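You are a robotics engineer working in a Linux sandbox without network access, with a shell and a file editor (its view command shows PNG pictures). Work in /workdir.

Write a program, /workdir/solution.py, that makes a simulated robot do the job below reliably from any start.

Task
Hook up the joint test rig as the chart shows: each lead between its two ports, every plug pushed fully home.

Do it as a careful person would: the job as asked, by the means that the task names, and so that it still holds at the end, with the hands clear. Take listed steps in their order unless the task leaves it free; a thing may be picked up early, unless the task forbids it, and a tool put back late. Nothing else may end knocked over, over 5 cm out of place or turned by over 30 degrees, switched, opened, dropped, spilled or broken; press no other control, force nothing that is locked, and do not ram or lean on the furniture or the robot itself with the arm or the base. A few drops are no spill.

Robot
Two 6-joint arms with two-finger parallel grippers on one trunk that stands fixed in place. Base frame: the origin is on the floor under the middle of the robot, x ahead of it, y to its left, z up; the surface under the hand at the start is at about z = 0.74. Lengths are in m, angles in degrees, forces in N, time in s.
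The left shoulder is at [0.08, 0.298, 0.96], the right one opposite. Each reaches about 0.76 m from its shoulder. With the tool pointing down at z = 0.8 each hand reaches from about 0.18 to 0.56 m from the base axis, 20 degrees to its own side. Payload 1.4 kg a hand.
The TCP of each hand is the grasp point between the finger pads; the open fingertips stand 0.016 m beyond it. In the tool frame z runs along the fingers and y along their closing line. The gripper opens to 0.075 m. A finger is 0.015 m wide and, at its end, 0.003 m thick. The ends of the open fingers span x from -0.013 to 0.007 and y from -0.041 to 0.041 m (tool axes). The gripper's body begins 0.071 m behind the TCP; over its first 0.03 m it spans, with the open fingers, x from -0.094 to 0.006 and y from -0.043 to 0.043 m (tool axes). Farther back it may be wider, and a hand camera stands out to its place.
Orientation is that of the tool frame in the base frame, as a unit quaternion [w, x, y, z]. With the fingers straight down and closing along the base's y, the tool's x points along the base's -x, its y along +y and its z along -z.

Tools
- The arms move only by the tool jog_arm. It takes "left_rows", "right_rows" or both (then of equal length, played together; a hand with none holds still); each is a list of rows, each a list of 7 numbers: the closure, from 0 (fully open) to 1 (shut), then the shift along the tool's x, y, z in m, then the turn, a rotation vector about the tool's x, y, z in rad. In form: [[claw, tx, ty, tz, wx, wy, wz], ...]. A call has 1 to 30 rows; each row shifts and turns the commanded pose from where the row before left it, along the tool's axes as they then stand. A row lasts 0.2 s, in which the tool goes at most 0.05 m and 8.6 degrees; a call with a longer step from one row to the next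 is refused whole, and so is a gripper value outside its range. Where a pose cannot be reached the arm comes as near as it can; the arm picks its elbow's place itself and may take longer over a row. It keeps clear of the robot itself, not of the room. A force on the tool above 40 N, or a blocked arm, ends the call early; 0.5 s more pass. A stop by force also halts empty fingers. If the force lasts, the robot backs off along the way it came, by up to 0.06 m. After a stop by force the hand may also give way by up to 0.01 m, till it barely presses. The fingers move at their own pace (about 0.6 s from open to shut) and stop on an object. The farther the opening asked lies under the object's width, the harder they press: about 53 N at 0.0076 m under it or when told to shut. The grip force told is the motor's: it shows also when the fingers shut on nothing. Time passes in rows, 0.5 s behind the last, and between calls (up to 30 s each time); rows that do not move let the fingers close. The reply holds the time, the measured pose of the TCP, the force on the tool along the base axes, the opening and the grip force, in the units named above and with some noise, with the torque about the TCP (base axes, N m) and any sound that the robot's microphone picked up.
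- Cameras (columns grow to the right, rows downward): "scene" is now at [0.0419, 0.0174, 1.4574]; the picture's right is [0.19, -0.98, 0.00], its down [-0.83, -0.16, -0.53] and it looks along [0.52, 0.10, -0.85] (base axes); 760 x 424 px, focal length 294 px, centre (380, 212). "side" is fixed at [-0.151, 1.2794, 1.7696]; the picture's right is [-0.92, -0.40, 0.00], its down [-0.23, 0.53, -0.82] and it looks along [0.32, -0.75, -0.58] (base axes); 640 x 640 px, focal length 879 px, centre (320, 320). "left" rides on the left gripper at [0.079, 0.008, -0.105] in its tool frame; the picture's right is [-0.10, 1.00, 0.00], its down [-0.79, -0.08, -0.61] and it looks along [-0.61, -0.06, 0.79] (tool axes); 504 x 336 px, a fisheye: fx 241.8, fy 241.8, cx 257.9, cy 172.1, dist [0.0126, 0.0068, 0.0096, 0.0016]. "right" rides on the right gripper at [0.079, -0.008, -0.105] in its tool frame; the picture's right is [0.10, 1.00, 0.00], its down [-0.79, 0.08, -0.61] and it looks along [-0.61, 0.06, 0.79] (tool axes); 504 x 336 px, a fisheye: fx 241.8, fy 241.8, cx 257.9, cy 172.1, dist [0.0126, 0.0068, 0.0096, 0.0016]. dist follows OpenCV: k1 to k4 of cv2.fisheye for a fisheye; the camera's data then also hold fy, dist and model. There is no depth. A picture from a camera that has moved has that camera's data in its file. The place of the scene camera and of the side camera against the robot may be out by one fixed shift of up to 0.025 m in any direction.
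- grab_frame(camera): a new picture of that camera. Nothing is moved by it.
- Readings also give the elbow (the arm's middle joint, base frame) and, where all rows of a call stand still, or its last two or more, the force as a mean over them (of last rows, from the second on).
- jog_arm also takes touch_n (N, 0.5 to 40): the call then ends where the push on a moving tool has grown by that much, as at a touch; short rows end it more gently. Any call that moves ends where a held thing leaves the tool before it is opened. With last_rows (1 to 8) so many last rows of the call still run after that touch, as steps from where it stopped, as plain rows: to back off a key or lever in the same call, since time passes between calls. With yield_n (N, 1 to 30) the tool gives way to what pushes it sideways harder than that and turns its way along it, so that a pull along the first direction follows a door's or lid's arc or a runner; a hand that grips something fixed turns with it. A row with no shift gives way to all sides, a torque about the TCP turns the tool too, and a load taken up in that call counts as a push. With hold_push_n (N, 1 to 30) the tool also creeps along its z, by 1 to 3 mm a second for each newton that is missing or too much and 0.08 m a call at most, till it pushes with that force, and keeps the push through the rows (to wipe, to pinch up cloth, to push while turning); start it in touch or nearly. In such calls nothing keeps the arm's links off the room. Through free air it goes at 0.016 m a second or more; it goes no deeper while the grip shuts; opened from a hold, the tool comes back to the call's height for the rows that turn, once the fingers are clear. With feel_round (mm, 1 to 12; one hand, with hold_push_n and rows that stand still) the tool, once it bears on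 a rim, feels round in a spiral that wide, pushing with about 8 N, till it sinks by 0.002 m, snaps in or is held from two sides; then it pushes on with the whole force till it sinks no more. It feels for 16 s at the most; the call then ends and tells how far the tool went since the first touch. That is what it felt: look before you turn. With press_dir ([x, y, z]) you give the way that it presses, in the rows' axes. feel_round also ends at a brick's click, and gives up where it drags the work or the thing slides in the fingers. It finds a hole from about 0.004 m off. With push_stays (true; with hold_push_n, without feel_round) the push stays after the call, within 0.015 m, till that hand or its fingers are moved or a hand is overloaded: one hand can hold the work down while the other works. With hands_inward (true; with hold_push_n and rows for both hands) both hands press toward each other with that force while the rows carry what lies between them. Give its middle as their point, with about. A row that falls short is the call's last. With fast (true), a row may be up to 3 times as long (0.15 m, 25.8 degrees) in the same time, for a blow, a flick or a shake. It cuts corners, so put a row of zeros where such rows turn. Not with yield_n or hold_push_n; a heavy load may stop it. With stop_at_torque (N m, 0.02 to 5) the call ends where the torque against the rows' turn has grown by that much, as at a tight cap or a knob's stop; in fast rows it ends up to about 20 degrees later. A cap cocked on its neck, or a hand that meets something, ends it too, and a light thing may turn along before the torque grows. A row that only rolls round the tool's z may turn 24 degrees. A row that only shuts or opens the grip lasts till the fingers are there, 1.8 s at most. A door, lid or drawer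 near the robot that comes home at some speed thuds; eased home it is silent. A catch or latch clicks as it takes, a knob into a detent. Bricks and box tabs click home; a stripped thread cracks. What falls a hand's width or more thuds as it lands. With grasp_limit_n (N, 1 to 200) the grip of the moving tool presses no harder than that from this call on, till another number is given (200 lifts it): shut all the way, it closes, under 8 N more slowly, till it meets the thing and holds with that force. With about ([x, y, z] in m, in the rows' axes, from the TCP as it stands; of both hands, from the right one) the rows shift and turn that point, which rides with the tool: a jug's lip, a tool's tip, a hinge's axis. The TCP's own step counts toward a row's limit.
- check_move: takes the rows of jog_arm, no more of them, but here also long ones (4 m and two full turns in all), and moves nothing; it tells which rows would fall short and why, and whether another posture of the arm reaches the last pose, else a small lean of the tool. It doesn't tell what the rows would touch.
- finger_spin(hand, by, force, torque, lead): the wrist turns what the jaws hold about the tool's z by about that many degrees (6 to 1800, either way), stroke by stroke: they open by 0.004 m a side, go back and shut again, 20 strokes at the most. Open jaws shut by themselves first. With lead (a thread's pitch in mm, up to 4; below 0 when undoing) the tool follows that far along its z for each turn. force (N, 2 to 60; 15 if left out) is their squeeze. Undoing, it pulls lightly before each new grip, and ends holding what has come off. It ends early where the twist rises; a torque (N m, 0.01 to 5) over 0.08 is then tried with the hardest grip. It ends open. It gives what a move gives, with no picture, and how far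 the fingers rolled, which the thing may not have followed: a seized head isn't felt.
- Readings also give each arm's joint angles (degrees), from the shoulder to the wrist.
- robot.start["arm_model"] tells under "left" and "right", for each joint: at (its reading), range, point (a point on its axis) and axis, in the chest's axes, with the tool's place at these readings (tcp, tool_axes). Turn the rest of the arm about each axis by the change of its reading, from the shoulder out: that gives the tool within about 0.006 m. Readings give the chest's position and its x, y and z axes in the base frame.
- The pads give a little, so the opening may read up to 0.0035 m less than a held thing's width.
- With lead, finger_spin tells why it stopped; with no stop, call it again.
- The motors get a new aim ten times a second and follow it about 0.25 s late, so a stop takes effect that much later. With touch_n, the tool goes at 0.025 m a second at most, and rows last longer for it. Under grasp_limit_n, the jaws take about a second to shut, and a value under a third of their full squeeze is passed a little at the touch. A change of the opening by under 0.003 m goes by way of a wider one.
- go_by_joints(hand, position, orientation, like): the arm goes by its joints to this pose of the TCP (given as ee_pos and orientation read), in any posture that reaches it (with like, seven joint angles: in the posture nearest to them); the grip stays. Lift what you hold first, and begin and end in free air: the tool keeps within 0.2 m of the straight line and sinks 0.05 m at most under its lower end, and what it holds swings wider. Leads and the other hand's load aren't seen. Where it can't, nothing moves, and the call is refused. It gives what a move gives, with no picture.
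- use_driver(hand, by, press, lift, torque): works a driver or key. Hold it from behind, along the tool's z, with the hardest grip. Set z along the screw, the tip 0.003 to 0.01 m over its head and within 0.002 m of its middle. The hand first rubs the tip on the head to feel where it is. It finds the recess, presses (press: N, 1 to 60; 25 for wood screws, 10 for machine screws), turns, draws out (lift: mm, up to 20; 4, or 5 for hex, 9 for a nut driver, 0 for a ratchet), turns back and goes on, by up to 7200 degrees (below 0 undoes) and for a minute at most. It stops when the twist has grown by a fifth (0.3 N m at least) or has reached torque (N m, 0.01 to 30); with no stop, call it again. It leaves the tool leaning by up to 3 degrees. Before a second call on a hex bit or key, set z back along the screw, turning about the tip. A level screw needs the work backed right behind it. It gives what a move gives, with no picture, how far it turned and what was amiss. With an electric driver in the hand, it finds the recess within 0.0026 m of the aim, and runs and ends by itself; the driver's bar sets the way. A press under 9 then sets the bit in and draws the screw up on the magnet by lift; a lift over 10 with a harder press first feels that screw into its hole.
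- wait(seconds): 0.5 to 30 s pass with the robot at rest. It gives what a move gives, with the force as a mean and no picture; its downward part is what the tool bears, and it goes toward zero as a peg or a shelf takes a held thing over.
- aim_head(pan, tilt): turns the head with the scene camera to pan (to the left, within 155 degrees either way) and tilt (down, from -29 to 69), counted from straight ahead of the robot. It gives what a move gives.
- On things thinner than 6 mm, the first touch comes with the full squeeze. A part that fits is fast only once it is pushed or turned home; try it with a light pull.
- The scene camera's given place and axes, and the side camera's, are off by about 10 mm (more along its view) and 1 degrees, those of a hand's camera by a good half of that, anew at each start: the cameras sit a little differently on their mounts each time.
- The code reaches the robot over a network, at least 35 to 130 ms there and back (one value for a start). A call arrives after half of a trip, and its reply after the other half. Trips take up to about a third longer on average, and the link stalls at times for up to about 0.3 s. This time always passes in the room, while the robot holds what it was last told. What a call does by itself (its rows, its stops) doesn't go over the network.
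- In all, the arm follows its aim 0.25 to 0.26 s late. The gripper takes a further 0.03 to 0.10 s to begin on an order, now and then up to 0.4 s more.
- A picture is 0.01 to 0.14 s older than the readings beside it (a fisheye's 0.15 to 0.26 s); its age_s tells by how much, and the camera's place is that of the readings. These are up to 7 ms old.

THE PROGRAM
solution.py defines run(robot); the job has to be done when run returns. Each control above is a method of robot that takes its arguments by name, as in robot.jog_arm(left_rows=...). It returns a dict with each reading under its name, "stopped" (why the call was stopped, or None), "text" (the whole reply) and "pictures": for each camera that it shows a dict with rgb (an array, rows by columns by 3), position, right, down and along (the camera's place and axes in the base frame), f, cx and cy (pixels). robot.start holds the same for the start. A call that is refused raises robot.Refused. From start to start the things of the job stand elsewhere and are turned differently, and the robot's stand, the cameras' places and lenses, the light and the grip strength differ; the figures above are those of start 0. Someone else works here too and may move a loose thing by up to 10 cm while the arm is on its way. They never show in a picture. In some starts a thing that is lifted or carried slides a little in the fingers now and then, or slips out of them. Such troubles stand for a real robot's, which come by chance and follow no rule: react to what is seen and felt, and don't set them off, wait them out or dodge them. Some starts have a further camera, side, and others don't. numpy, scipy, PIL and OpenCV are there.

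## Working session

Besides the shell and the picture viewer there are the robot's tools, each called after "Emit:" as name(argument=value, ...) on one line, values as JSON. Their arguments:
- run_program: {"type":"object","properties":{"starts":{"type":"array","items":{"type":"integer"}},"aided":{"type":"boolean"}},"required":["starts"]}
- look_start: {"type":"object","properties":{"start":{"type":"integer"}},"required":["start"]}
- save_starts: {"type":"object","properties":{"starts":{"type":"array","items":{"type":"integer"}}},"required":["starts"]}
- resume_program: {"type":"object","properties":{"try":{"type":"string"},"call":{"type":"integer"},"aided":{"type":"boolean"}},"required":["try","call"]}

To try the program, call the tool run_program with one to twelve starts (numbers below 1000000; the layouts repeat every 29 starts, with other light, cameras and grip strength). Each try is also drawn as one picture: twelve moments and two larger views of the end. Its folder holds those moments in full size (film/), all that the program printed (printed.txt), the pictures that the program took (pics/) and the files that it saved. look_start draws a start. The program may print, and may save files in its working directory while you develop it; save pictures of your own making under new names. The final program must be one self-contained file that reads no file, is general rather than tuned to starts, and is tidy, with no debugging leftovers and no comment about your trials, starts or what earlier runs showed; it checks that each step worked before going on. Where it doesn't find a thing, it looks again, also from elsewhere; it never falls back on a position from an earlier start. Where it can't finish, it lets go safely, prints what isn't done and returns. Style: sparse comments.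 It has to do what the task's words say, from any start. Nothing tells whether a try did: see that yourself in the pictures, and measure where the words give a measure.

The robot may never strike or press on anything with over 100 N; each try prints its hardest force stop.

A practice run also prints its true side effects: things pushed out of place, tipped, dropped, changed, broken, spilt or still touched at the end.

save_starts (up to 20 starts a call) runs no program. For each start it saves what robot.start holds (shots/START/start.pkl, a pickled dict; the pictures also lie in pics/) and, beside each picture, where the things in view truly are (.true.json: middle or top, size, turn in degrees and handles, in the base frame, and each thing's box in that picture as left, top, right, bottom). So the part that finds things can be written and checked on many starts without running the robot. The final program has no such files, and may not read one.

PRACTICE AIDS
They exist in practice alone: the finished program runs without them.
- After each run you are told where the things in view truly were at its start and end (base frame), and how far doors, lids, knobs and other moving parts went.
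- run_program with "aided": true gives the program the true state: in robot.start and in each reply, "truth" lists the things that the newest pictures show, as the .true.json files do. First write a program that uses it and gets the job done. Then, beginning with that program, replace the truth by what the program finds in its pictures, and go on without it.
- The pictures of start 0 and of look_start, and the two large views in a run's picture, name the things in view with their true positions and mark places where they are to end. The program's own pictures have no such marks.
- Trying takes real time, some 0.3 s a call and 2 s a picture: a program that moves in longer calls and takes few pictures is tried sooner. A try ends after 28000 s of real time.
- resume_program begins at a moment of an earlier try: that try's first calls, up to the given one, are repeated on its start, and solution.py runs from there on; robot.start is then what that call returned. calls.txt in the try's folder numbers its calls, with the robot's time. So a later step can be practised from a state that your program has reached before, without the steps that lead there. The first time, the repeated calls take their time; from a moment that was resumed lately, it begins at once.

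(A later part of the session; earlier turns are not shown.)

```bash
cd /workdir && cat src/e_arm.py src/f_grips.py src/g_plan.py
```

```text
# ---------------------------------------------------------------- an arm

JOINTS = [0, 1, 3, 4, 5, 6]
STIFFNESS = np.array([80.0, 80, 80, 10, 10, 10])
FRICTION_LAG = np.array([0.38, 1.25, 1.0, 0.8, 0.62, 0.55]) * DEG
SAG = np.array([0, -0.12, 0, -0.2, 0, 0]) * DEG
DITHER = np.array([0.5, 1.2, -0.9, 0.9, 0.7, 0.7]) * DEG
FULL_OPENING = 75 * MM


def hand_axes(yaw, tilt):
    """Fingers down, then leaning forward by tilt, with forward turned by yaw."""
    return rotation([0, 0, yaw]) @ rotation([0, -tilt, 0]) @ np.diag([-1.0, 1, -1])


class Chain:
    def __init__(self, start, side):
        model = start['arm_model'][side]
        chest = pose(start['chest position'], Rotation.from_matrix(np.transpose(start['chest axes'])).as_matrix())
        self.zero = np.radians(model['at'])[JOINTS]
        self.limits = np.radians(model['range'])[JOINTS]
        self.points = apply(chest, np.array(model['point'])[JOINTS])
        self.axes = unit(np.array(model['axis'])[JOINTS] @ chest[:3, :3].T)
        self.tool = chest @ pose(model['tcp'], Rotation.from_matrix(np.transpose(model['tool_axes'])).as_matrix())

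    def forward(self, q):
        """The tool's pose and the Jacobian of its origin."""
        T, axes, points = np.eye(4), [], []
        turns = Rotation.from_rotvec(self.axes * (q - self.zero)[:, None]).as_matrix()
        for axis, point, turn in zip(self.axes, self.points, turns):
            axes.append(T[:3, :3] @ axis)
            points.append(apply(T, point))
            T = T @ pose(point - turn @ point, turn)
        T = T @ self.tool
        return T, np.vstack([np.cross(axes, T[:3, 3] - points).T, np.transpose(axes)])

    def solve(self, goal, q):
        """Joint angles for a tool pose, near q, and by how much they miss it (m)."""
        for _ in range(40):
            T, J = self.forward(q)
            error = np.r_[goal[:3, 3] - T[:3, 3], rotation_vector(goal[:3, :3] @ T[:3, :3].T)]
            if np.abs(error).max() < 2e-6:
                break
            step = np.linalg.solve(J.T @ J + 1e-5 * np.eye(6), J.T @ error)
            q = np.clip(q + step * min(1, 0.3 / np.abs(step).max()), *self.limits.T)
        return q, np.linalg.norm(error * [1, 1, 1, 0.2, 0.2, 0.2])


def read_pose(reply, side):
    w, x, y, z = reply[side + '_orientation']
    return pose(reply[side + '_ee_pos'], Rotation.from_quat([x, y, z, w]).as_matrix())


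class Trouble(Exception):
    """A step did not work; the caller tries again or gives up."""


class Tracker:
    """Kalman filter for the rig's place (x, y, z, yaw) and the joints' offsets, as one hand camera sees them."""

    def __init__(self, chain, rig):
        self.chain = chain
        self.state = np.r_[rig[:3, 3], yaw_of(rig), np.zeros(6)]
        self.covariance = np.diag([20 * MM, 20 * MM, 4 * MM, 2.5 * DEG] + [0.8 * DEG] * 3 + [3 * DEG] * 3) ** 2
        self.last = None
        self.locked = False
        self.random = np.random.default_rng(0)

    def rig(self, state=None):
        return flat_pose(*(self.state if state is None else state)[:4])

    def tool(self, q, state=None):
        state = self.state if state is None else state
        return inverse(self.rig(state)) @ self.chain.forward(q + state[4:])[0]

    def joints(self, tool, near):
        q, miss = self.chain.solve(self.rig() @ tool, near + self.state[4:])
        return q - self.state[4:], miss

    def update(self, picture, q, mount, taken):
        """The camera's pose in the rig frame, and whether the picture confirmed it."""
        if self.last is not None:
            moved = np.linalg.norm(q - self.last)
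            drift = np.array([0.15, 0.15, 0.15, 0.3, 0.3, 0.3]) * DEG * np.sqrt(0.05 + 4 * moved)
            self.covariance[4:, 4:] += np.diag(drift ** 2)
        self.last = q
        camera = self.tool(q) @ mount
        slope = np.column_stack([pose_step(inverse(camera) @ self.tool(q, self.state + step) @ mount) / 1e-5
                                 for step in 1e-5 * np.eye(10)])
        prior = slope @ self.covariance @ slope.T + np.diag([0.3 * MM] * 3 + [0.1 * DEG] * 3) ** 2
        support, step, left = fit_rig(picture, camera, prior, np.zeros(6), taken)
        needed = 0.5 if self.locked else 0.7
        for _ in range(3 if self.locked else 6):
            if support > needed + 0.1:
                break
            start = search_rig(picture, camera, (4 if self.locked else 1) * prior, self.random)
            fit = fit_rig(picture, camera, prior, start, taken)
            if fit[0] > support + 0.02:
                support, step, left = fit
        if support < needed:
            return camera, 0
        gain = self.covariance @ slope.T @ np.linalg.inv(prior)
        self.state = self.state + gain @ step
        self.covariance = self.covariance - gain @ (prior - left) @ gain.T
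        self.locked = True
        return camera @ small_pose(step), support


class Arm:
    """Moves one arm in the rig frame, allowing for its soft and sticky joints."""

    def __init__(self, robot, side):
        self.robot, self.side = robot, side
        self.sign = 1 if side == 'left' else -1
        self.chain = Chain(robot.start, side)
        self.tracker = None
        self.claw = 0.0
        self.lag = np.zeros(6)
        self.heard = ''
        self.parked = False
        self.note(robot.start)
        picture = Picture(robot.start['pictures'][side])
        self.given_mount = inverse(self.reading) @ picture.given
        self.mount, _ = fit_mount(picture, self.given_mount, self.opening)
        self.command, self.aim = self.reading, self.q

    def note(self, reply):
        self.reply = reply
        self.reading = read_pose(reply, self.side)
        self.q = self.chain.solve(self.reading, np.radians(reply[self.side + '_joint angles'])[JOINTS])[0]
        self.opening = reply[self.side + '_gripper_width']
        self.heard += ''.join(line for line in reply['text'].splitlines() if line.startswith('heard'))

    def park(self):
        """Goes aside through free air; this also fixes the commanded pose."""
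        goal = pose((0.28, 0.42 * self.sign, 1.0), hand_axes(0, 10 * DEG))
        x, y, z, w = Rotation.from_matrix(goal[:3, :3]).as_quat()
        self.note(self.robot.go_by_joints(hand=self.side, position=goal[:3, 3].tolist(), orientation=[w, x, y, z]))
        self.command, self.aim, self.lag = goal, self.q, np.zeros(6)
        self.parked = True

    def play(self, commands):
        """Sends joint commands, one to a row."""
        self.parked = False
        rows = []
        for q in commands:
            step = pose_step(inverse(self.command) @ self.chain.forward(q + SAG)[0])
            count = int(max(np.linalg.norm(step[:3]) / 0.048, np.linalg.norm(step[3:]) / (8.3 * DEG))) + 1
            first = self.command
            for k in range(1, count + 1):
                goal = first @ small_pose(step * k / count)
                rows.append([float(self.claw), *pose_step(inverse(self.command) @ goal).tolist()])
                self.command = goal
        for first in range(0, len(rows), 30):
            self.note(self.robot.jog_arm(**{self.side + '_rows': rows[first:first + 30]}))
            if self.reply['stopped']:
                self.command, self.aim, self.lag = self.reading, self.q, np.zeros(6)
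                raise Trouble(self.reply['stopped'])

    def tool(self):
        return self.tracker.tool(self.q)

    def shoulder(self):
        return apply(inverse(self.tracker.rig()), self.chain.points[0])

    def ease(self, tool):
        """How far (rad) the joints stay from their limits and from a stretched elbow at this pose."""
        x, y = apply(self.tracker.rig(), tool[:3, 3])[:2] - self.chain.points[0, :2]
        turn = np.arctan2(y, x)
        yaw = np.arctan2(-tool[0, 1], tool[1, 1])
        q, miss = self.tracker.joints(tool, np.array([turn, 0.5, 1.7, 0.5, 1.57, np.clip(turn - yaw, -1.8, 1.8)]))
        margins = np.r_[q - self.chain.limits[:, 0], self.chain.limits[:, 1] - q, q[2] - 52 * DEG]
        return margins.min() if miss < MM else -1.0

    def path(self, goal, speed, strict):
        """Joint angles along a straight line from the present aim."""
        first = self.tracker.tool(self.aim)
        turn = rotation_vector(first[:3, :3].T @ goal[:3, :3])
        shift = goal[:3, 3] - first[:3, 3]
        count = int(max(np.linalg.norm(shift) / (0.2 * speed), np.linalg.norm(turn) / (6 * DEG))) + 1
        path = [self.aim]
        for share in np.arange(1, count + 1) / count:
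            q, miss = self.tracker.joints(pose(share * shift) @ first @ pose(axes=rotation(share * turn)), path[-1])
            path.append(q)
        if strict and miss > 2 * MM:
            raise Trouble('out of reach')
        return path[1:]

    def move(self, *goals, speed=0.15, strict=True):
        """Follows straight lines, each joint's command running ahead by its friction."""
        commands, here, before = [], self.q, self.aim
        try:
            for goal in goals:
                for q in self.path(goal, speed, strict):
                    commands.append(q + FRICTION_LAG * np.clip((q - here) / (0.15 * DEG), -1, 1))
                    here = self.aim = q
        except Trouble:
            self.aim = before
            raise
        self.lag = np.zeros(6)
        self.play(commands + [commands[-1]] * 2 + [self.aim])

    def creep(self, goal, gain=0.7):
        """One short, exact step: the command runs ahead by what the joints fell short on the steps before."""
        before, self.aim = self.aim, self.tracker.joints(goal, self.aim)[0]
        way = np.sign(self.aim - self.q) * (np.abs(self.aim - self.q) > 0.2 * DEG)
        lag = self.lag + gain * (before - self.q) * np.any(self.lag)
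        lag = np.where(way * lag < 0.6 * FRICTION_LAG * np.abs(way), 0.85 * way * FRICTION_LAG, lag)
        self.lag = np.clip(lag, -2 * FRICTION_LAG, 2 * FRICTION_LAG)
        self.play([before + (self.aim - before) * share + self.lag for share in (0.4, 0.8, 1)])

    def set_opening(self, opening):
        self.claw = 1 - opening / FULL_OPENING

    def grip(self, opening):
        self.set_opening(opening)
        self.aim, self.lag = self.q, np.zeros(6)
        self.play([self.aim] * 4)

    def pressing(self, tool, force, point):
        """The command that holds the tool at this pose while it pushes with force at point (rig frame)."""
        self.aim, _ = self.tracker.joints(tool, self.aim)
        T, jacobian = self.chain.forward(self.aim + self.tracker.state[4:])
        axes = self.tracker.rig()[:3, :3]
        wrench = np.r_[axes @ force, axes @ np.cross(point - tool[:3, 3], force)]
        return self.aim + jacobian.T @ wrench / STIFFNESS

    def shake(self, commands):
        """Plays commands with a fading shake on top, which frees the joints from their friction."""
        sizes = np.linspace(1.0, 0.8, len(commands))
        rows = [q + (-1) ** k * size * DITHER for k, (q, size) in enumerate(zip(commands, sizes))]
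        self.play([row for row in rows for _ in range(2)] + [commands[-1]] * 2)

    def look(self, taken):
        picture = Picture(self.robot.grab_frame(camera=self.side)['pictures'][self.side])
        whole = picture.free
        picture.free = whole & 1 - cv2.dilate(gripper_mask(picture, self.mount, self.opening), np.ones((5, 5), np.uint8))
        self.q = self.chain.solve(picture.given @ inverse(self.given_mount), self.q)[0]
        picture.expected = self.tool() @ self.mount
        picture.camera, picture.support = self.tracker.update(picture, self.q, self.mount, taken)
        sort_colours(picture)
        picture.free = whole & 1 - gripper_mask(picture, self.mount, self.opening + 2 * MM)
        return picture


# ---------------------------------------------------------------- ways to hold a plug

def hand_points():
    """Points on the outside of the hand with its fingers a little open, in the tool frame."""
    fingers = [finger_corners(28 * MM, sign) for sign in (1, -1)]
    fingers += [(corners[1:] + corners[:-1]) / 2 for corners in fingers]
    body = itertools.product(np.linspace(-95, 8, 8), np.linspace(-43, 43, 7), (-49, -70, -100))
    camera = itertools.product((30, 50, 70, 92), (-18, 0, 18), (-120, -95))
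    return np.vstack(fingers + [np.array([*body, *camera]) * MM])


HAND_POINTS = hand_points()


def clearance(tool, seated):
    """The least distance from the hand to the rig and to the plugs that are in it."""
    boxes = np.array(BULK + [((-0.06, PORTS[name] - HALF_WIDTH, 0.024), (0, PORTS[name] + HALF_WIDTH, PORT_Z + HALF_WIDTH))
                             for name in seated])
    points = apply(tool, HAND_POINTS)[:, None]
    return np.maximum(boxes[:, 0] - points, points - boxes[:, 1]).max(2).min()


def cables_near(picture, colour, plug):
    """For each lead, how much of it shows at the points of PATCH round this plug."""
    view = inverse(picture.camera) @ plug
    pixels = picture.project(apply(view, PATCH))
    maps = {name: picture.sample(pixels, picture.maps[name]) * picture.is_free(pixels) for name in LEAD_COLOURS}
    for name, part in ((colour, BODY), ('grey', NOSE)):
        mask = np.ones_like(picture.free)
        hull = cv2.convexHull(np.round(picture.project(apply(view, part))).astype(np.int32))
        cv2.fillConvexPoly(mask, hull, 0)
        cv2.polylines(mask, [hull], True, 0, 3)
        maps[name] *= picture.sample(pixels, mask, cv2.INTER_NEAREST)
    maps[colour][:, np.abs(PATCH[0, :, 1]) < HALF_WIDTH] = 0
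    return maps


class Grip:
    """A way to hold a plug, with the fingertips' lowest corner at x = corner in the plug's frame."""

    def __init__(self, corner, tilt, flipped=False, tail=False):
        self.axes = hand_axes(np.pi * flipped, tilt)
        self.tip = np.array([corner, 0, (3 if tail else 5.5) * MM - HALF_WIDTH])
        self.tail = tail
        self.inserts = tilt > 30 * DEG and not flipped and not tail
        self.opening = (17 if tail else 27) * MM
        self.widths = np.array([2.5, 9] if tail else [14.5, 17.5]) * MM
        self.cost = abs(corner + 19 * MM) / (20 * MM) + abs(tilt - 35 * DEG) * 2.5 if self.inserts else 0.5 + flipped + tail
        along = (PATCH[:, 0, 0] - corner) * (-1 if flipped else 1)
        self.rows = (along > -14 * MM * np.tan(tilt) - MM) & (along < 11 * MM + 12 * MM * np.tan(40 * DEG - tilt))
        self.tool = self.on(np.eye(4))

    def on(self, plug):
        """The hand's pose on a plug; it follows the plug's pitch part of the way."""
        heading = flat_pose(*plug[:3, 3], yaw_of(plug))
        pitch = -np.arcsin(plug[2, 0])
        axes = heading[:3, :3] @ rotation([0, self.inserts * np.clip(pitch, -10 * DEG, 20 * DEG), 0]) @ self.axes
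        tip = apply(heading, rotation([0, pitch, 0]) @ (self.tip * (1, 0, 0)) + self.tip * (0, 0, 1))
        return pose(tip - axes @ (FINGER_BACK, 0, FINGER_LEVELS[0]), axes)

    def covered(self, cables):
        """How much cable lies where the fingers have to go: on the plug, left of it and right of it."""
        y = PATCH[0, :, 1]
        strips = [np.abs(y) < 5 * MM] + [np.abs(y - sign * (self.opening / 2 + 1.5 * MM)) < 3.1 * MM for sign in (1, -1)]
        return [np.sort(cables[self.rows][:, strip].mean(1))[-3:].mean() for strip in strips]

    def clutter(self, cables):
        above, left, right = self.covered(cables)
        return 0.6 * (left + right) + 0.8 * above + 5 * min(above, max(left, right)) + 2 * min(left, right)


NOSE = np.array(list(itertools.product((0, NOSE_LENGTH), (-6 * MM, 6 * MM), (-5 * MM, 5 * MM))))
PATCH = np.array([[(x, y, 7) for y in np.arange(-18, 18.1, 1.5)] for x in np.arange(-60, 16, 1.5)]) * MM
GRIPS = ([Grip(x * MM, tilt * DEG) for x, tilt in ((-19, 35), (-15, 35), (-23, 35), (-27, 35), (-19, 44))]
         + [Grip(x * MM, 10 * DEG) for x in (-21, -12, -29)]
         + [Grip(x * MM, tilt * DEG, flipped=True) for x, tilt in ((-10, 10), (-20, 10), (-12, 35))]
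         + [Grip(-42.5 * MM, 35 * DEG, tail=True), Grip(-33.5 * MM, 3 * DEG, flipped=True, tail=True)])


# ---------------------------------------------------------------- the plan
# A lead that is put in comes to lie on whatever is in front of its ports. So the leads go in one by one,
# in the order that covers the fewest loose plugs, and a plug that would be covered is first laid aside.

PLACES = np.array([(x, y, HALF_WIDTH) for x in (-0.075, -0.1, -0.125, -0.15, -0.18, -0.21, -0.235)
                   for y in np.arange(-0.33, 0.395, 0.01)])
PLUG_AXIS = np.array([(x * MM, 0, 0) for x in (21, 7, -7, -23)])
# A connected cable's course, plain and crossed: distance from the rig, and width as a share of that at the ports.
COURSES = {False: np.array([(0, 0.09, 0.14, 0.18, 0.2, 0.205), (1, 1, 0.8, 0.5, 0.2, 0)]),
           True: np.array([(0, 0.06, 0.09, 0.12, 0.15, 0.175), (1, 1, 0.7, 0, 0.22, 0)])}
DETOUR = 2.0


def ramp(value, start, end):
    return np.clip((value - start) / (end - start), 0, 1)


def lying(middle, yaw):
    return flat_pose(*middle, yaw) @ inverse(MIDDLE)


def link_cost(lead, crossed, colour, middles):
    """The cost of a plug of this colour lying inside the lead's loop, round which its cable would then wrap."""
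    first, second = (PORTS[port] for port in CHART[lead])
    inside = np.abs(2 * middles[:, 1] - first - second) < abs(first - second) * np.interp(-middles[:, 0], *COURSES[crossed])
    return inside * (0.7 if second * PORTS[CHART[colour][1]] > 0 else 1.8)


def hazard(lead, crossed, colour, axes):
    """The cost of plugs of this colour lying along these axes while the lead is connected."""
    first, second = (PORTS[port] for port in CHART[lead])
    depth, width = (np.interp(np.linspace(0, 5, 40), np.arange(6), row) for row in COURSES[crossed])
    points = np.vstack([np.column_stack([-depth, (first + second + sign * width * (first - second)) / 2]) for sign in (1, -1)])
    distance = np.linalg.norm(axes[:, :, None, :2] - points, axis=3).min(1)
    cover = ramp(distance, 0.032, 0.012) * np.interp(points[:, 0], (-0.09, -0.05), (3, 6))
    return cover.max(1) + link_cost(lead, crossed, colour, axes.mean(1))


@functools.cache
def place_hazard(lead, crossed, colour):
    return hazard(lead, crossed, colour, PLACES[:, None] + PLUG_AXIS)


def reach_cost(arm, tool, seated=()):
    room = clearance(tool, seated)
    ease = arm.ease(tool) if room > MM else -1
    return np.inf if ease < 2 * DEG else 1.5 * ramp(ease, 25 * DEG, 0) ** 2 + 2 * ramp(room, 5 * MM, 0)


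def grip_cost(arm, plug, grip, cables, seated):
    failed = sum(0.5 + 1.5 * (tried is grip) + 0.5 * (other is arm) for other, tried in plug.failures)
    return grip.cost + failed + grip.clutter(np.max(list(cables.values()), axis=0)) + reach_cost(arm, grip.on(plug.pose), seated)


class Reach:
    """What it costs an arm to get at each port and at each of PLACES."""

    def __init__(self, arm):
        self.ports = {port: reach_cost(arm, pose(port_point(port)) @ GRIPS[0].tool) for port in PORTS}
        self.places = np.array([reach_cost(arm, lying(place, 0) @ GRIPS[0].tool) for place in PLACES])


class Plan:
    """Chooses the next step from a head picture."""

    def __init__(self, reaches, scene, loose, seated, moves):
        self.reaches, self.scene, self.loose, self.seated, self.moves = reaches, scene, loose, seated, moves
        self.cables = {plug: cables_near(scene, plug.colour, plug.pose) for plug in loose}
        self.taking, self.moving, self.rest = map(functools.cache, (self.taking, self.moving, self.rest))
        self.starts = {}
        for plug in loose:
            for port in self.free_ports(plug.colour):
                cost, crossed = self.start_cost(plug, port)
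                if cost < self.starts.get((plug.colour, crossed), [np.inf])[0]:
                    self.starts[plug.colour, crossed] = cost, plug, port

    def free_ports(self, colour):
        return [port for port in CHART[colour] if port not in self.seated]

    def partner(self, plug):
        """The lead's other plug if it is loose, and where that end is."""
        for other in self.loose:
            if other is not plug and other.colour == plug.colour:
                return other, other.middle
        ends = [port_point(port) - (0.03, 0, 0) for port in CHART[plug.colour] if port in self.seated]
        return None, ends[0] if ends else plug.middle + (0.01, 0, 0)

    def taking(self, arm, plug, inserts):
        return min(grip_cost(arm, plug, grip, self.cables[plug], self.seated) for grip in GRIPS if grip.inserts == inserts)

    def holding(self, arm, plug):
        cost = self.taking(arm, plug, True)
        return cost if cost < 0.5 else min(cost, self.taking(arm, plug, False))

    def seating(self, plug, port):
        """The cost of getting this plug into this port, and the arm that can do it in one go, if any."""
        options = [(self.taking(arm, plug, True) + reach.ports[port], arm) for arm, reach in self.reaches.items()]
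        if min(cost for cost, _ in options) > DETOUR:
            options.append((DETOUR + min(self.holding(arm, plug) for arm in self.reaches), None))
        return min(options, key=lambda option: option[0])

    def start_cost(self, plug, port):
        """The cost of finishing a lead by beginning with this plug and port, and whether it then lies crossed."""
        partner, end = self.partner(plug)
        last = next(other for other in CHART[plug.colour] if other != port)
        crossed = bool((plug.middle[1] - end[1]) * (PORTS[port] - PORTS[last]) < 0)
        cost = self.seating(plug, port)[0] + 0.3 * crossed
        if partner:
            cost += min(self.seating(partner, last)[0], 8) + 15 * max(0, np.hypot(end[0] + 0.03, end[1] - PORTS[port]) - 0.22)
            cost += 1.5 * ((plug.middle[1] - end[1]) * (PORTS[port] - end[1]) < 0)
            cost += ramp(abs(end[1] - PORTS[port]), 0.035, 0.015) * np.interp(end[0], (-0.15, -0.07), (1, 4))
        return cost, crossed

    def moving(self, plug):
        """The cost of laying this plug at each of PLACES, as things lie now."""
        x, y, _ = PLACES.T
        distance = np.linalg.norm(PLACES - plug.middle, axis=1)
        costs = 1 + 0.3 * self.moves[plug.colour] + 3 * distance + ramp(distance, 0.03, 0.015)
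        costs += np.interp(x, (-0.235, -0.18, -0.1, -0.075), (0.6, 0.2, 0, 0.15))
        bare = cv2.erode(self.scene.maps['grey'], np.ones((7, 7), np.uint8))
        ground = np.maximum(layers(self.scene, plug.colour)[..., OTHERS], 0.3 * bare)
        patch = np.array(list(itertools.product(range(-30, 25, 4), range(-16, 17, 4), [-5]))) * MM
        costs += 10 * self.scene.sample(self.scene.project(apply(inverse(self.scene.camera), PLACES[:, None] + patch)), ground).mean(1)
        for port in self.seated:
            costs += ramp(np.abs(y - PORTS[port]), 0.035, 0.015) * np.interp(x, (-0.18, -0.1), (0, 4))
        for lead in CHART:
            if not self.free_ports(lead):
                costs += link_cost(lead, False, plug.colour, PLACES)
        for other in self.loose:
            if other is not plug:
                ahead, aside = x - other.middle[0], np.abs(y - other.middle[1])
                costs += 5 * ramp(aside, 0.05, 0.03) * ramp(np.abs(ahead), 0.075, 0.055)
                costs += 2 * ramp(aside, 0.03, 0.015) * (ahead > 0)
        _, end = self.partner(plug)
        costs += 15 * np.maximum(0, np.linalg.norm(PLACES - end, axis=1) - 0.2)
        costs += 0.8 * ((plug.middle[1] - end[1]) * (y - end[1]) < 0)
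        return costs + np.min([reach.places + reach.ports[port] for reach in self.reaches.values()
                               for port in self.free_ports(plug.colour)], axis=0)

    def staying(self, plug, before):
        axis = apply(plug.pose @ MIDDLE, PLUG_AXIS)[None]
        return sum(hazard(*lead, plug.colour, axis)[0] for lead in before)

    def waiting(self, plug, before):
        """The cost of laying this plug at each of PLACES, to wait there while these leads go in."""
        return self.moving(plug) + sum(place_hazard(*lead, plug.colour) for lead in before)

    def rest(self, before):
        """The cost of the best order of the remaining leads, and that order, as (colour, crossed) each."""
        left = [lead for lead in self.starts if lead[0] not in dict(before)]
        options = []
        for lead in left:
            plugs = [plug for plug in self.loose if plug.colour == lead[0]]
            cost, order = self.rest(before | {lead})
            cost += self.starts[lead][0] + len(before) * (len(self.free_ports(lead[0])) == 1)
            for plug in plugs:
                cost += min(self.staying(plug, before), self.waiting(plug, before).min())
                cost += sum(min(grip.clutter(self.cables[plug][other]) for grip in GRIPS[:4]) for other, _ in order)
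                cost += 0.3 * len(before) * abs(plug.middle[1] - np.mean([PORTS[port] for port in CHART[lead[0]]]))
            options.append((cost, [lead] + order))
        return min(options, default=(0, []))

    def shift(self, plug, costs):
        """The step that lays a plug aside, and its cost."""
        cost, arm = min(((self.holding(arm, plug) + (costs + np.minimum(reach.places, 5)).min(), arm)
                         for arm, reach in self.reaches.items()), key=lambda option: option[0])
        return cost, (arm, plug, None, costs)

    def next_step(self):
        """(arm, plug, port or None, the costs of PLACES for laying it down), or None if nothing can be done."""
        total, order = self.rest(frozenset())
        print('  order', round(float(total), 1), ' '.join(c + '*' * x for c, x in order))
        if not order:
            return None
        shifts = []
        for index, (colour, _) in enumerate(order):
            for plug in self.loose:
                if plug.colour == colour and len(plug.failures) < 3:
                    costs = self.waiting(plug, order[:index])
                    gain = self.staying(plug, order[:1]) - place_hazard(*order[0], colour)[np.argmin(costs)]
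                    if costs.min() < self.staying(plug, order[:index]) and gain > 0.5:
                        shifts.append(self.shift(plug, costs))
        cost, step = min(shifts, key=lambda shift: shift[0], default=(np.inf, None))
        if cost < np.inf:
            return step
        _, plug, port = self.starts[order[0]]
        arm = self.seating(plug, port)[1]
        costs = self.moving(plug) + 4 * np.abs(PLACES[:, 1] - PORTS[port])
        return (arm, plug, port, costs) if arm else self.shift(plug, costs)[1]
```

```bash
cd /workdir && cat src/h_job.py
```

```text
# ---------------------------------------------------------------- the job

PUSH_WAY = np.array([1, 0, -0.2])
ENTRY_OFFSETS = np.array([(0, 0, 0), (0, 0, 0), (0, 0, -1.5), (0, 0, 1.5), (0, 1.5, 0), (0, -1.5, 0)]) * MM
REMEMBERED = 0.62


def spread(x, y, z, roll, pitch, yaw):
    """A pose's covariance from its deviations in mm and degrees."""
    return np.diag([x * MM, y * MM, z * MM, roll * DEG, pitch * DEG, yaw * DEG]) ** 2


def raised(T, height):
    return pose((0, 0, height)) @ T


def tilt_of(tool):
    return np.arctan2(-tool[2, 0], -tool[2, 2])


def off_ray(picture, point, other):
    """How far other is from the camera's ray through point."""
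    eye = picture.camera[:3, 3]
    return np.linalg.norm(np.cross(unit(point - eye), other - eye))


class Plug:
    """A loose plug, or something that looked like one."""

    def __init__(self, colour, place):
        self.colour, self.pose = colour, place
        self.covariance = None
        self.anchored = True
        self.score = self.belief = 0
        self.misses, self.failures = 0, []

    @property
    def middle(self):
        return body_middle(self.pose)

    @property
    def trust(self):
        return max(self.score, self.belief) - 0.25 * self.misses


class Job:
    def __init__(self, robot):
        self.robot = robot
        self.arms = [Arm(robot, 'left'), Arm(robot, 'right')]
        self.reaches = {}
        self.seated = set()
        self.plugs = []
        self.moves = dict.fromkeys(CHART, 0)
        self.head = self.searched = None
        self.random = np.random.default_rng(0)

    # ------------------------------------------------------------ looking

    def locate_rig(self):
        for arm in self.arms:
            arm.park()
        for pan, tilt in ((0, 55), (0, 48), (12, 60), (-12, 52)):
            self.robot.aim_head(pan=pan, tilt=tilt)
            picture = Picture(self.robot.grab_frame(camera='scene')['pictures']['scene'])
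            rig = find_rig(picture)
            if rig is not None:
                camera = inverse(rig) @ picture.given
                support, step, _ = fit_rig(picture, camera, spread(8, 8, 8, 1, 1, 1), np.zeros(6))
                print('head support', support)
                if support > 0.4:
                    break
        else:
            raise Trouble('the rig was not found')
        self.head = camera @ small_pose(step)
        for arm in self.arms:
            arm.tracker = Tracker(arm.chain, rig)
            self.calibrate(arm)
            self.reaches[arm] = Reach(arm)

    def calibrate(self, arm):
        """Looks at the rig from a few sides, till the hand camera has pinned it down twice."""
        arm.set_opening(40 * MM)
        good = 0
        for x, y, z, tilt in ((-0.2, 0.1, 0.13, 15), (-0.12, 0.14, 0.1, 35), (-0.17, 0.04, 0.12, 25), (-0.15, 0.2, 0.15, 10)):
            arm.move(pose((x, y * arm.sign, z), hand_axes(0, tilt * DEG)), speed=0.22)
            good += arm.look(self.seated).support > 0
            if good == 2:
                break
        self.withdraw(arm)
        if not good:
            raise Trouble(f'the {arm.side} hand camera does not find the rig')

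    def free_count(self, colour):
        return len(set(CHART[colour]) - self.seated)

    def register(self, picture, colour):
        """Adds the loose plugs of a colour that the picture shows to those that are known."""
        for score, place in find_plugs(picture, colour):
            middle = body_middle(place)
            if any(off_ray(picture, middle, body_middle(pose(port_point(port)))) < 14 * MM for port in self.seated & set(CHART[colour])):
                continue
            plug = next((p for p in self.plugs if p.colour == colour and off_ray(picture, middle, p.middle) < 10 * MM), None)
            if plug is None:
                plug = Plug(colour, place)
                self.plugs.append(plug)
            elif score > 0.65 and abs(wrap(yaw_of(place) - yaw_of(plug.pose))) > 25 * DEG:
                plug.pose = place
            plug.score = max(plug.score, score)
            if picture.dist is not None and score > 0.5:
                plug.belief = max(plug.belief, score)

    def loose(self, colour):
        plugs = sorted((p for p in self.plugs if p.colour == colour and p.trust > 0.4), key=lambda p: -p.trust)
        return plugs[:self.free_count(colour)]

    def survey(self):
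        scene = Picture(self.robot.grab_frame(camera='scene')['pictures']['scene'])
        scene.camera = self.head
        sort_colours(scene)
        self.plugs = [plug for plug in self.plugs if plug.belief or plug.misses]
        for plug in self.plugs:
            plug.score = 0
        for colour in CHART:
            if self.free_count(colour):
                self.register(scene, colour)
        loose = [plug for colour in CHART for plug in self.loose(colour)]
        for plug in self.plugs:
            plug.belief = REMEMBERED * (plug in loose)
        note('survey', scene, loose=[(p.colour, p.pose) for p in loose], scores=' '.join(f'{p.colour[:3]}{p.score:.2f}' for p in loose if p.score < 0.7))
        return scene, loose

    def overlook(self, arm, point):
        """A picture of this place from as steeply above as the arm can manage."""
        radial = point - arm.shoulder()
        for tilt in range(0, 51, 5):
            axes = hand_axes(0.7 * np.arctan2(radial[1], radial[0]), tilt * DEG)
            eye, ray = axes @ arm.mount[:3, 3], axes @ (-0.3, 0, 1)
            tool = pose(point - ray * (point[2] - eye[2] - 0.11) / ray[2] - eye, axes)
            if clearance(tool, self.seated) > 15 * MM and arm.ease(tool) > 6 * DEG:
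                break
        arm.set_opening(50 * MM)
        arm.move(tool, speed=0.2)
        return arm.look(self.seated)

    def search(self):
        """Goes over the table with the hand cameras, for plugs that the head does not see."""
        for arm, spots in zip(self.arms, (((-0.1, 0.3), (-0.1, 0.15), (-0.1, 0), (-0.24, 0.15)), ((-0.1, -0.27), (-0.1, -0.12), (-0.24, -0.15)))):
            for x, y in spots:
                missing = [colour for colour in CHART if len(self.loose(colour)) < self.free_count(colour)]
                if missing:
                    picture = self.overlook(arm, np.array([x, y, HALF_WIDTH]))
                    note('search', picture)
                    for colour in missing:
                        self.register(picture, colour)
            self.withdraw(arm)

    def inspect(self):
        """Checks the seated plugs from close by; one that is not fully home counts as loose again."""
        for arm, ports in zip(self.arms, ((('MOTOR', 'ENCODER', 'BRAKE'), ('X1', 'X2', 'X3')), (('STOP', 'SUPPLY'), ('X4', 'X5')))):
            for group in ports:
                picture = self.overlook(arm, np.mean([port_point(port) for port in group], axis=0) - (0.05, 0, 0))
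                for port in self.seated & set(group) if picture.support else ():
                    plug = Plug(LEAD_OF[port], pose(port_point(port)))
                    plug.covariance = spread(5, 0.7, 0.7, 10, 2, 3)
                    seen = self.refit(picture, plug, wide=True)
                    print('  inspect', port, seen, round(plug.pose[0, 3] / MM, 1), round(score_plug(picture, plug.colour, plug.pose[None])[0], 2))
                    if seen and plug.pose[0, 3] < -4 * MM:
                        plug.belief = 1
                        self.plugs.append(plug)
                        self.seated.remove(port)
                    elif not seen and score_plug(picture, plug.colour, plug.pose[None])[0] < 0.15:
                        self.seated.remove(port)
            self.withdraw(arm)

    def refit(self, picture, plug, wide=False):
        start = search_plug(picture, plug.colour, plug.pose, plug.covariance, self.random) if wide else plug.pose
        T = inverse(picture.camera)
        view, covariance, body, relief = fit_plug(picture, plug.colour, T @ plug.pose, plug.covariance, T @ start)
        note('sight', picture, plug.colour, view, body=body, relief=relief, plug=picture.camera @ view)
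        if body + 0.4 * relief < 0.6:
            return False
        plug.pose, plug.anchored = picture.camera @ view, picture.support > 0
        plug.covariance = covariance + spread(0.6, 0.6, 0.6, 0.7, 0.7, 0.7)
        return True

    def first_sight(self, arm, plug):
        """Finds the plug anew from above; gives the cables round it."""
        picture = self.overlook(arm, plug.middle)
        score, place = seek_plug(picture, plug.colour, plug.middle)
        if score < 0.45:
            note('lost', picture, score=score)
            plug.misses += 1
            self.register(picture, plug.colour)
            raise Trouble('the plug is not where it was')
        ray = place[:3, :3].T @ unit(picture.camera[:3, 3] - body_middle(place))
        plug.pose, plug.covariance = place, spread(2, 2, 1, 6, 10, 5)
        plug.covariance[:3, :3] += np.outer(ray, ray) * (6 * MM) ** 2
        plug.anchored = picture.support > 0
        self.refit(picture, plug)
        plug.covariance = plug.covariance + spread(1.5, 1.5, 1.5, 2, 3, 1.5)
        return cables_near(picture, plug.colour, plug.pose)

    def next_sight(self, arm, plug, wide=False):
        picture = arm.look(self.seated)
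        if not plug.anchored or not picture.support:
            plug.covariance = plug.covariance + spread(2, 2, 2, 0, 0, 1)
        if not plug.anchored:
            plug.pose = picture.camera @ inverse(picture.expected) @ plug.pose
        for growth in (1, 10, None):
            if self.refit(picture, plug, wide or growth != 1):
                return
            if growth:
                plug.covariance = plug.covariance + growth * spread(3, 3, 3, 5, 8, 5)
        raise Trouble('the plug was lost from sight')

    def measure_grip(self, arm, colour, held, fresh=False):
        """The plug's pose in the hand and in the rig frame."""
        picture = arm.look(self.seated)
        view = inverse(arm.mount) @ held
        marks = Marks()
        add_border(marks, picture, colour, BLACK, view, relief_outline(inverse(view)[:3, 3]), 3)
        if fresh or len(marks.points) < 6 or np.median(np.abs(marks.errors(picture, view))) > 0.6:
            near, far = spread(0.6, 0.5, 0.7, 0.5, 2, 0.5) * (1 + 2 * fresh), spread(4, 0.5, 2.5, 0.5, 10, 0.5)
            for prior, least in ((near, 0.15), (far, 0.35)):
                found = search_plug(picture, colour, picture.camera @ view, far, self.random) if prior is far else picture.camera @ view
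                fitted, _, body, relief = fit_plug(picture, colour, view, prior, inverse(picture.camera) @ found)
                note('refit', picture, colour, fitted, body=body, relief=relief, change=inverse(view) @ fitted)
                if relief > 0.7 and body > least or body > 0.6:
                    view = fitted
                    break
            else:
                if not fresh:
                    raise Trouble('the plug has slipped')
        note('held', picture, colour, view, held=GRIPS[0].tool @ arm.mount @ view, plug=picture.camera @ view)
        return arm.mount @ view, picture.camera @ view

    # ------------------------------------------------------------ handling

    def choose_grip(self, arm, plug, cables, port, grips):
        def cost(grip):
            fits = grip.inserts and (port is None or clearance(pose(port_point(port)) @ grip.tool, ()) > 3 * MM)
            return grip_cost(arm, plug, grip, cables, self.seated) + DETOUR * (port is not None and not fits)

        grip = min(grips, key=cost)
        print('  grip', GRIPS.index(grip), round(cost(grip), 2), np.round(grip.covered(np.max(list(cables.values()), axis=0)), 2))
        if cost(grip) == np.inf:
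            raise Trouble('this hand cannot get at the plug')
        return grip

    def fetch(self, arm, plug, port):
        """Takes the plug; gives the grip and the plug's pose in the hand."""
        plug.failures.append((arm, None))
        cables = self.first_sight(arm, plug)
        grip = self.choose_grip(arm, plug, cables, port, GRIPS)
        plug.failures[-1] = arm, grip

        def goal(height):
            return raised(grip.on(plug.pose), height * MM + max(0, HALF_WIDTH - plug.middle[2]) * plug.anchored)

        # A cable along the plug's top is pushed off by coming down with shut fingers and opening them there.
        parting = not grip.tail and grip.covered(np.max(list(cables.values()), axis=0))[0] > 0.2
        arm.set_opening(3 * MM if parting else grip.opening)
        arm.move(goal(95), goal(58), speed=0.15)
        self.next_sight(arm, plug, wide=True)
        if reach_cost(arm, goal(0), self.seated) == np.inf:
            raise Trouble('the plug lies otherwise')
        arm.move(goal(24), speed=0.08)
        self.next_sight(arm, plug)
        for height in (18, 13.5, 13) if parting else (17,):
            arm.creep(goal(height))
        arm.set_opening(grip.opening)
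        for height in (13, 13, 9, 6) if parting else (11, 6):
            arm.creep(goal(height))
        self.next_sight(arm, plug)
        for height in (3, 0.7, 0, 0, 0):
            arm.creep(goal(height))
            error = rotation([0, 0, -yaw_of(plug.pose)]) @ (arm.tool() - goal(0))[:3, 3]
            print('  creep', height, error / MM)
            if height < 1 and np.all(np.abs(error) < np.array([2, 3, 1.2]) * MM):
                break
        if error[2] > 4.5 * MM:
            raise Trouble('the fingers rest on something')
        held = inverse(arm.tool()) @ plug.pose
        arm.grip(0)
        print('  width', arm.opening / MM)
        if not grip.widths[0] < arm.opening < grip.widths[1]:
            raise Trouble(f'the fingers shut to {arm.opening / MM:.1f} mm')
        nose = unit(held[:3, 0] * (1, 0, 1))
        side = np.array([0, np.sign(grip.axes[1, 1]), 0])
        return grip, pose(held[:3, 3] * (1, 0, 1), np.column_stack([nose, side, np.cross(nose, side)]))

    def carry(self, arm, held, goal, height):
        """Takes the hand to goal, with the plug passing at this height and clear of the rig."""
        first = arm.tool()
        tools = [raised(first, np.clip(height - (first @ held)[2, 3], 0, 20 * MM))]
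        if (first @ held)[0, 3] > -25 * MM or clearance(tools[0], self.seated) < min(clearance(first, self.seated), 5 * MM):
            tools[0] = pose((-25 * MM, 0, 3 * MM)) @ first
        for end in (first, goal):
            x, _, z = (end @ held)[:3, 3]
            tools.append(pose((min(0, -50 * MM - x), 0, height - z)) @ end)
        arm.move(*tools, goal, speed=0.08)

    def choose_place(self, arm, held, costs):
        """The hand's pose that lays the held plug at the cheapest of PLACES that it can reach."""
        def resting(middle, yaw):
            tool = lying(middle, yaw) @ inverse(held)
            tool = tool @ pose(axes=rotation([0, tilt_of(tool) - np.clip(tilt_of(tool), 0, 45 * DEG), 0]))
            lowest = min(apply(tool @ held, [(0, 0, 0), (-BODY_LENGTH, 0, 0)])[:, 2].min() - HALF_WIDTH,
                         apply(tool, HAND_POINTS)[:, 2].min() - 2 * MM)
            return raised(tool, -lowest)

        here = arm.tool() @ held
        best = np.inf, resting((min(body_middle(here)[0], -0.075), body_middle(here)[1], HALF_WIDTH), yaw_of(here))
        options = sorted((cost + abs(yaw) / 40, index, yaw) for index, cost in enumerate(costs) for yaw in (0, 30, -30, 60, -60, 90, -90))
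        for cost, index, yaw in options[:600]:
            if cost > best[0]:
                break
            tool = resting(PLACES[index], yaw * DEG)
            best = min(best, (cost + reach_cost(arm, tool, self.seated), tool), key=lambda option: option[0])
        return best[1]

    def lay_down(self, arm, plug, held, costs, lowest):
        tool = self.choose_place(arm, held, costs)
        print('  lay down at', fmt(tool @ held))
        height = np.interp(np.linalg.norm((tool - arm.tool())[:2, 3]), (0.04, 0.12), (lowest, 2 * lowest))
        self.carry(arm, held, raised(tool, 0.6 * lowest), height)
        arm.move(raised(tool, 4 * MM), speed=0.025)
        self.moves[plug.colour] += 1
        plug.pose, plug.failures, plug.misses = tool @ held, [], 0
        arm.grip(38 * MM)
        arm.move(raised(arm.tool(), 20 * MM), speed=0.05)
        arm.set_opening(65 * MM)

    def withdraw(self, arm):
        """Lets go of whatever the hand holds and takes the arm out of the head's view."""
        if arm.opening < 20 * MM and arm.claw > 0.97:
            arm.grip(arm.opening + 14 * MM)
        if arm.parked:
            return
        tool = arm.tool()
        arm.move(pose((-8 * MM, 0, 30 * MM)) @ tool, pose((-30 * MM, 0, max(0.17 - tool[2, 3], 0.04))) @ tool, strict=False)
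        arm.park()

    def push(self, arm, held, place, forces):
        """Commands that keep the held plug level at place while it pushes with each of these forces."""
        return [arm.pressing(pose(place) @ inverse(held), force * PUSH_WAY, place + (6 * MM, 0, 0)) for force in forces]

    def inserts(self, arm, held, port):
        tool = pose(port_point(port)) @ inverse(held)
        return 20 * DEG < tilt_of(tool) < 51 * DEG and tool[1, 1] > 0 and clearance(tool, self.seated) > 1.5 * MM and arm.ease(tool) > DEG

    def enter(self, arm, colour, held, port):
        """Gets the nose into the port, on a line along which the shoulder keeps turning one way."""
        radial = port_point(port) - arm.shoulder()
        angle = np.arctan2(radial[1], radial[0])
        way = np.array([1, -np.copysign(np.tan(max(0, 20 * DEG - abs(angle))), angle), 0])
        for offset in ENTRY_OFFSETS:
            mouth = port_point(port) + offset

            def goal(depth):
                return pose(mouth + depth * MM * way - (NOSE_LENGTH, 0, 0)) @ inverse(held)

            if not self.inserts(arm, held, port):
                raise Trouble('the plug sits askew in the fingers')
            arm.move(goal(-24), speed=0.05)
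            for depth in (-18, -14, -10):
                arm.creep(goal(depth))
            held, _ = self.measure_grip(arm, colour, held)
            for depth in (-7, -4, -2):
                arm.creep(goal(depth))
            print('  before', ((arm.tool() @ held)[:3, 3] - port_point(port)) / MM)
            arm.creep(goal(2), 0.5)
            print('  land', ((arm.tool() @ held)[:3, 3] - port_point(port)) / MM)
            arm.play([q + arm.lag for q in self.push(arm, held, mouth - (8 * MM, 0, 0), (1, 2, 3, 4, 5))])
            arm.shake(self.push(arm, held, mouth - (6 * MM, 0, 0), (5, 6, 7, 7, 7)))
            pushed, place = self.measure_grip(arm, colour, held)
            if place[0, 3] > -8.3 * MM:
                return pushed
            arm.play(self.push(arm, held, mouth - (15 * MM, 0, 0), (4, 2, 0, -1, -1, 0)))
            ray = unit(pushed[:3, 3] - arm.mount[:3, 3])
            held = pose(-np.clip(place[0, 3] + NOSE_LENGTH - 0.3 * MM, -3 * MM, 3 * MM) * ray) @ pushed
        raise Trouble('the plug does not enter')

    def push_home(self, arm, colour, held, port):
        home = port_point(port) - (1.5 * MM, 0, 0)
        arm.heard = ''
        for most in (21, 25, 30):
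            arm.play(self.push(arm, held, home, np.r_[np.linspace(8, most, 5), [most] * 5, np.linspace(most, 0, 7)]))
            print('  push', most, arm.heard)
            if 'snap' in arm.heard:
                break
        arm.play(self.push(arm, held, home, (-2, -4, -5, -5, -5, -5)))
        depth = self.measure_grip(arm, colour, held)[1][0, 3]
        if depth < (-5.5 if 'snap' in arm.heard else -2) * MM:
            arm.play(self.push(arm, held, home - (20 * MM, 0, 0), (-5, -5, -3, 0)))
            raise Trouble('the plug did not latch')
        self.seated.add(port)
        arm.play(self.push(arm, held, home, (0, 4, 8, 12, 12, 12, 8, 4, 0)))

    def handle(self, arm, plug, port, costs):
        """Puts a plug into its port; with no port given, or if that fails, lays it at the cheapest of PLACES."""
        grip, held = self.fetch(arm, plug, port)
        if port is not None and grip.inserts and self.inserts(arm, held, port):
            try:
                held, _ = self.measure_grip(arm, plug.colour, held, fresh=True)
                if np.linalg.norm(plug.pose[:3, 3] - port_point(port)) > NOSE_LENGTH:
                    height = np.interp(abs(plug.pose[1, 3] - PORTS[port]), (0.03, 0.12), (0.06, 0.1))
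                    self.carry(arm, held, pose(port_point(port) - (40 * MM, 0, 0)) @ inverse(held), height)
                    held, _ = self.measure_grip(arm, plug.colour, held)
                    held = self.enter(arm, plug.colour, held, port)
                self.push_home(arm, plug.colour, held, port)
            except Trouble as trouble:
                print('  giving up:', trouble)
                if port not in self.seated and arm.opening < 2 * MM:
                    raise
        if port in self.seated:
            self.plugs.remove(plug)
        else:
            self.lay_down(arm, plug, held, costs, (18 if grip.tail else 40) * MM)

    def step(self):
        """Does the next thing; False if there is nothing to be done."""
        scene, loose = self.survey()
        if len(loose) + len(self.seated) < len(PORTS) and self.searched != self.seated:
            self.searched = set(self.seated)
            self.search()
            return True
        step = Plan(self.reaches, scene, loose, self.seated, self.moves).next_step()
        if step is None:
            return False
        arm, plug, port, costs = step
        print(arm.side, plug.colour, port, fmt(plug.pose))
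        try:
            self.handle(arm, plug, port, costs)
        except Trouble as trouble:
            print('TROUBLE', str(trouble)[:70])
        self.withdraw(arm)
        return True

    def work(self):
        self.locate_rig()
        for _ in range(40):
            if len(self.seated) == len(PORTS):
                self.inspect()
                if len(self.seated) == len(PORTS):
                    break
            if not self.step():
                break
        self.survey()
        print('seated', len(self.seated), 'missing', set(PORTS) - self.seated)


def run(robot):
    Job(robot).work()
```

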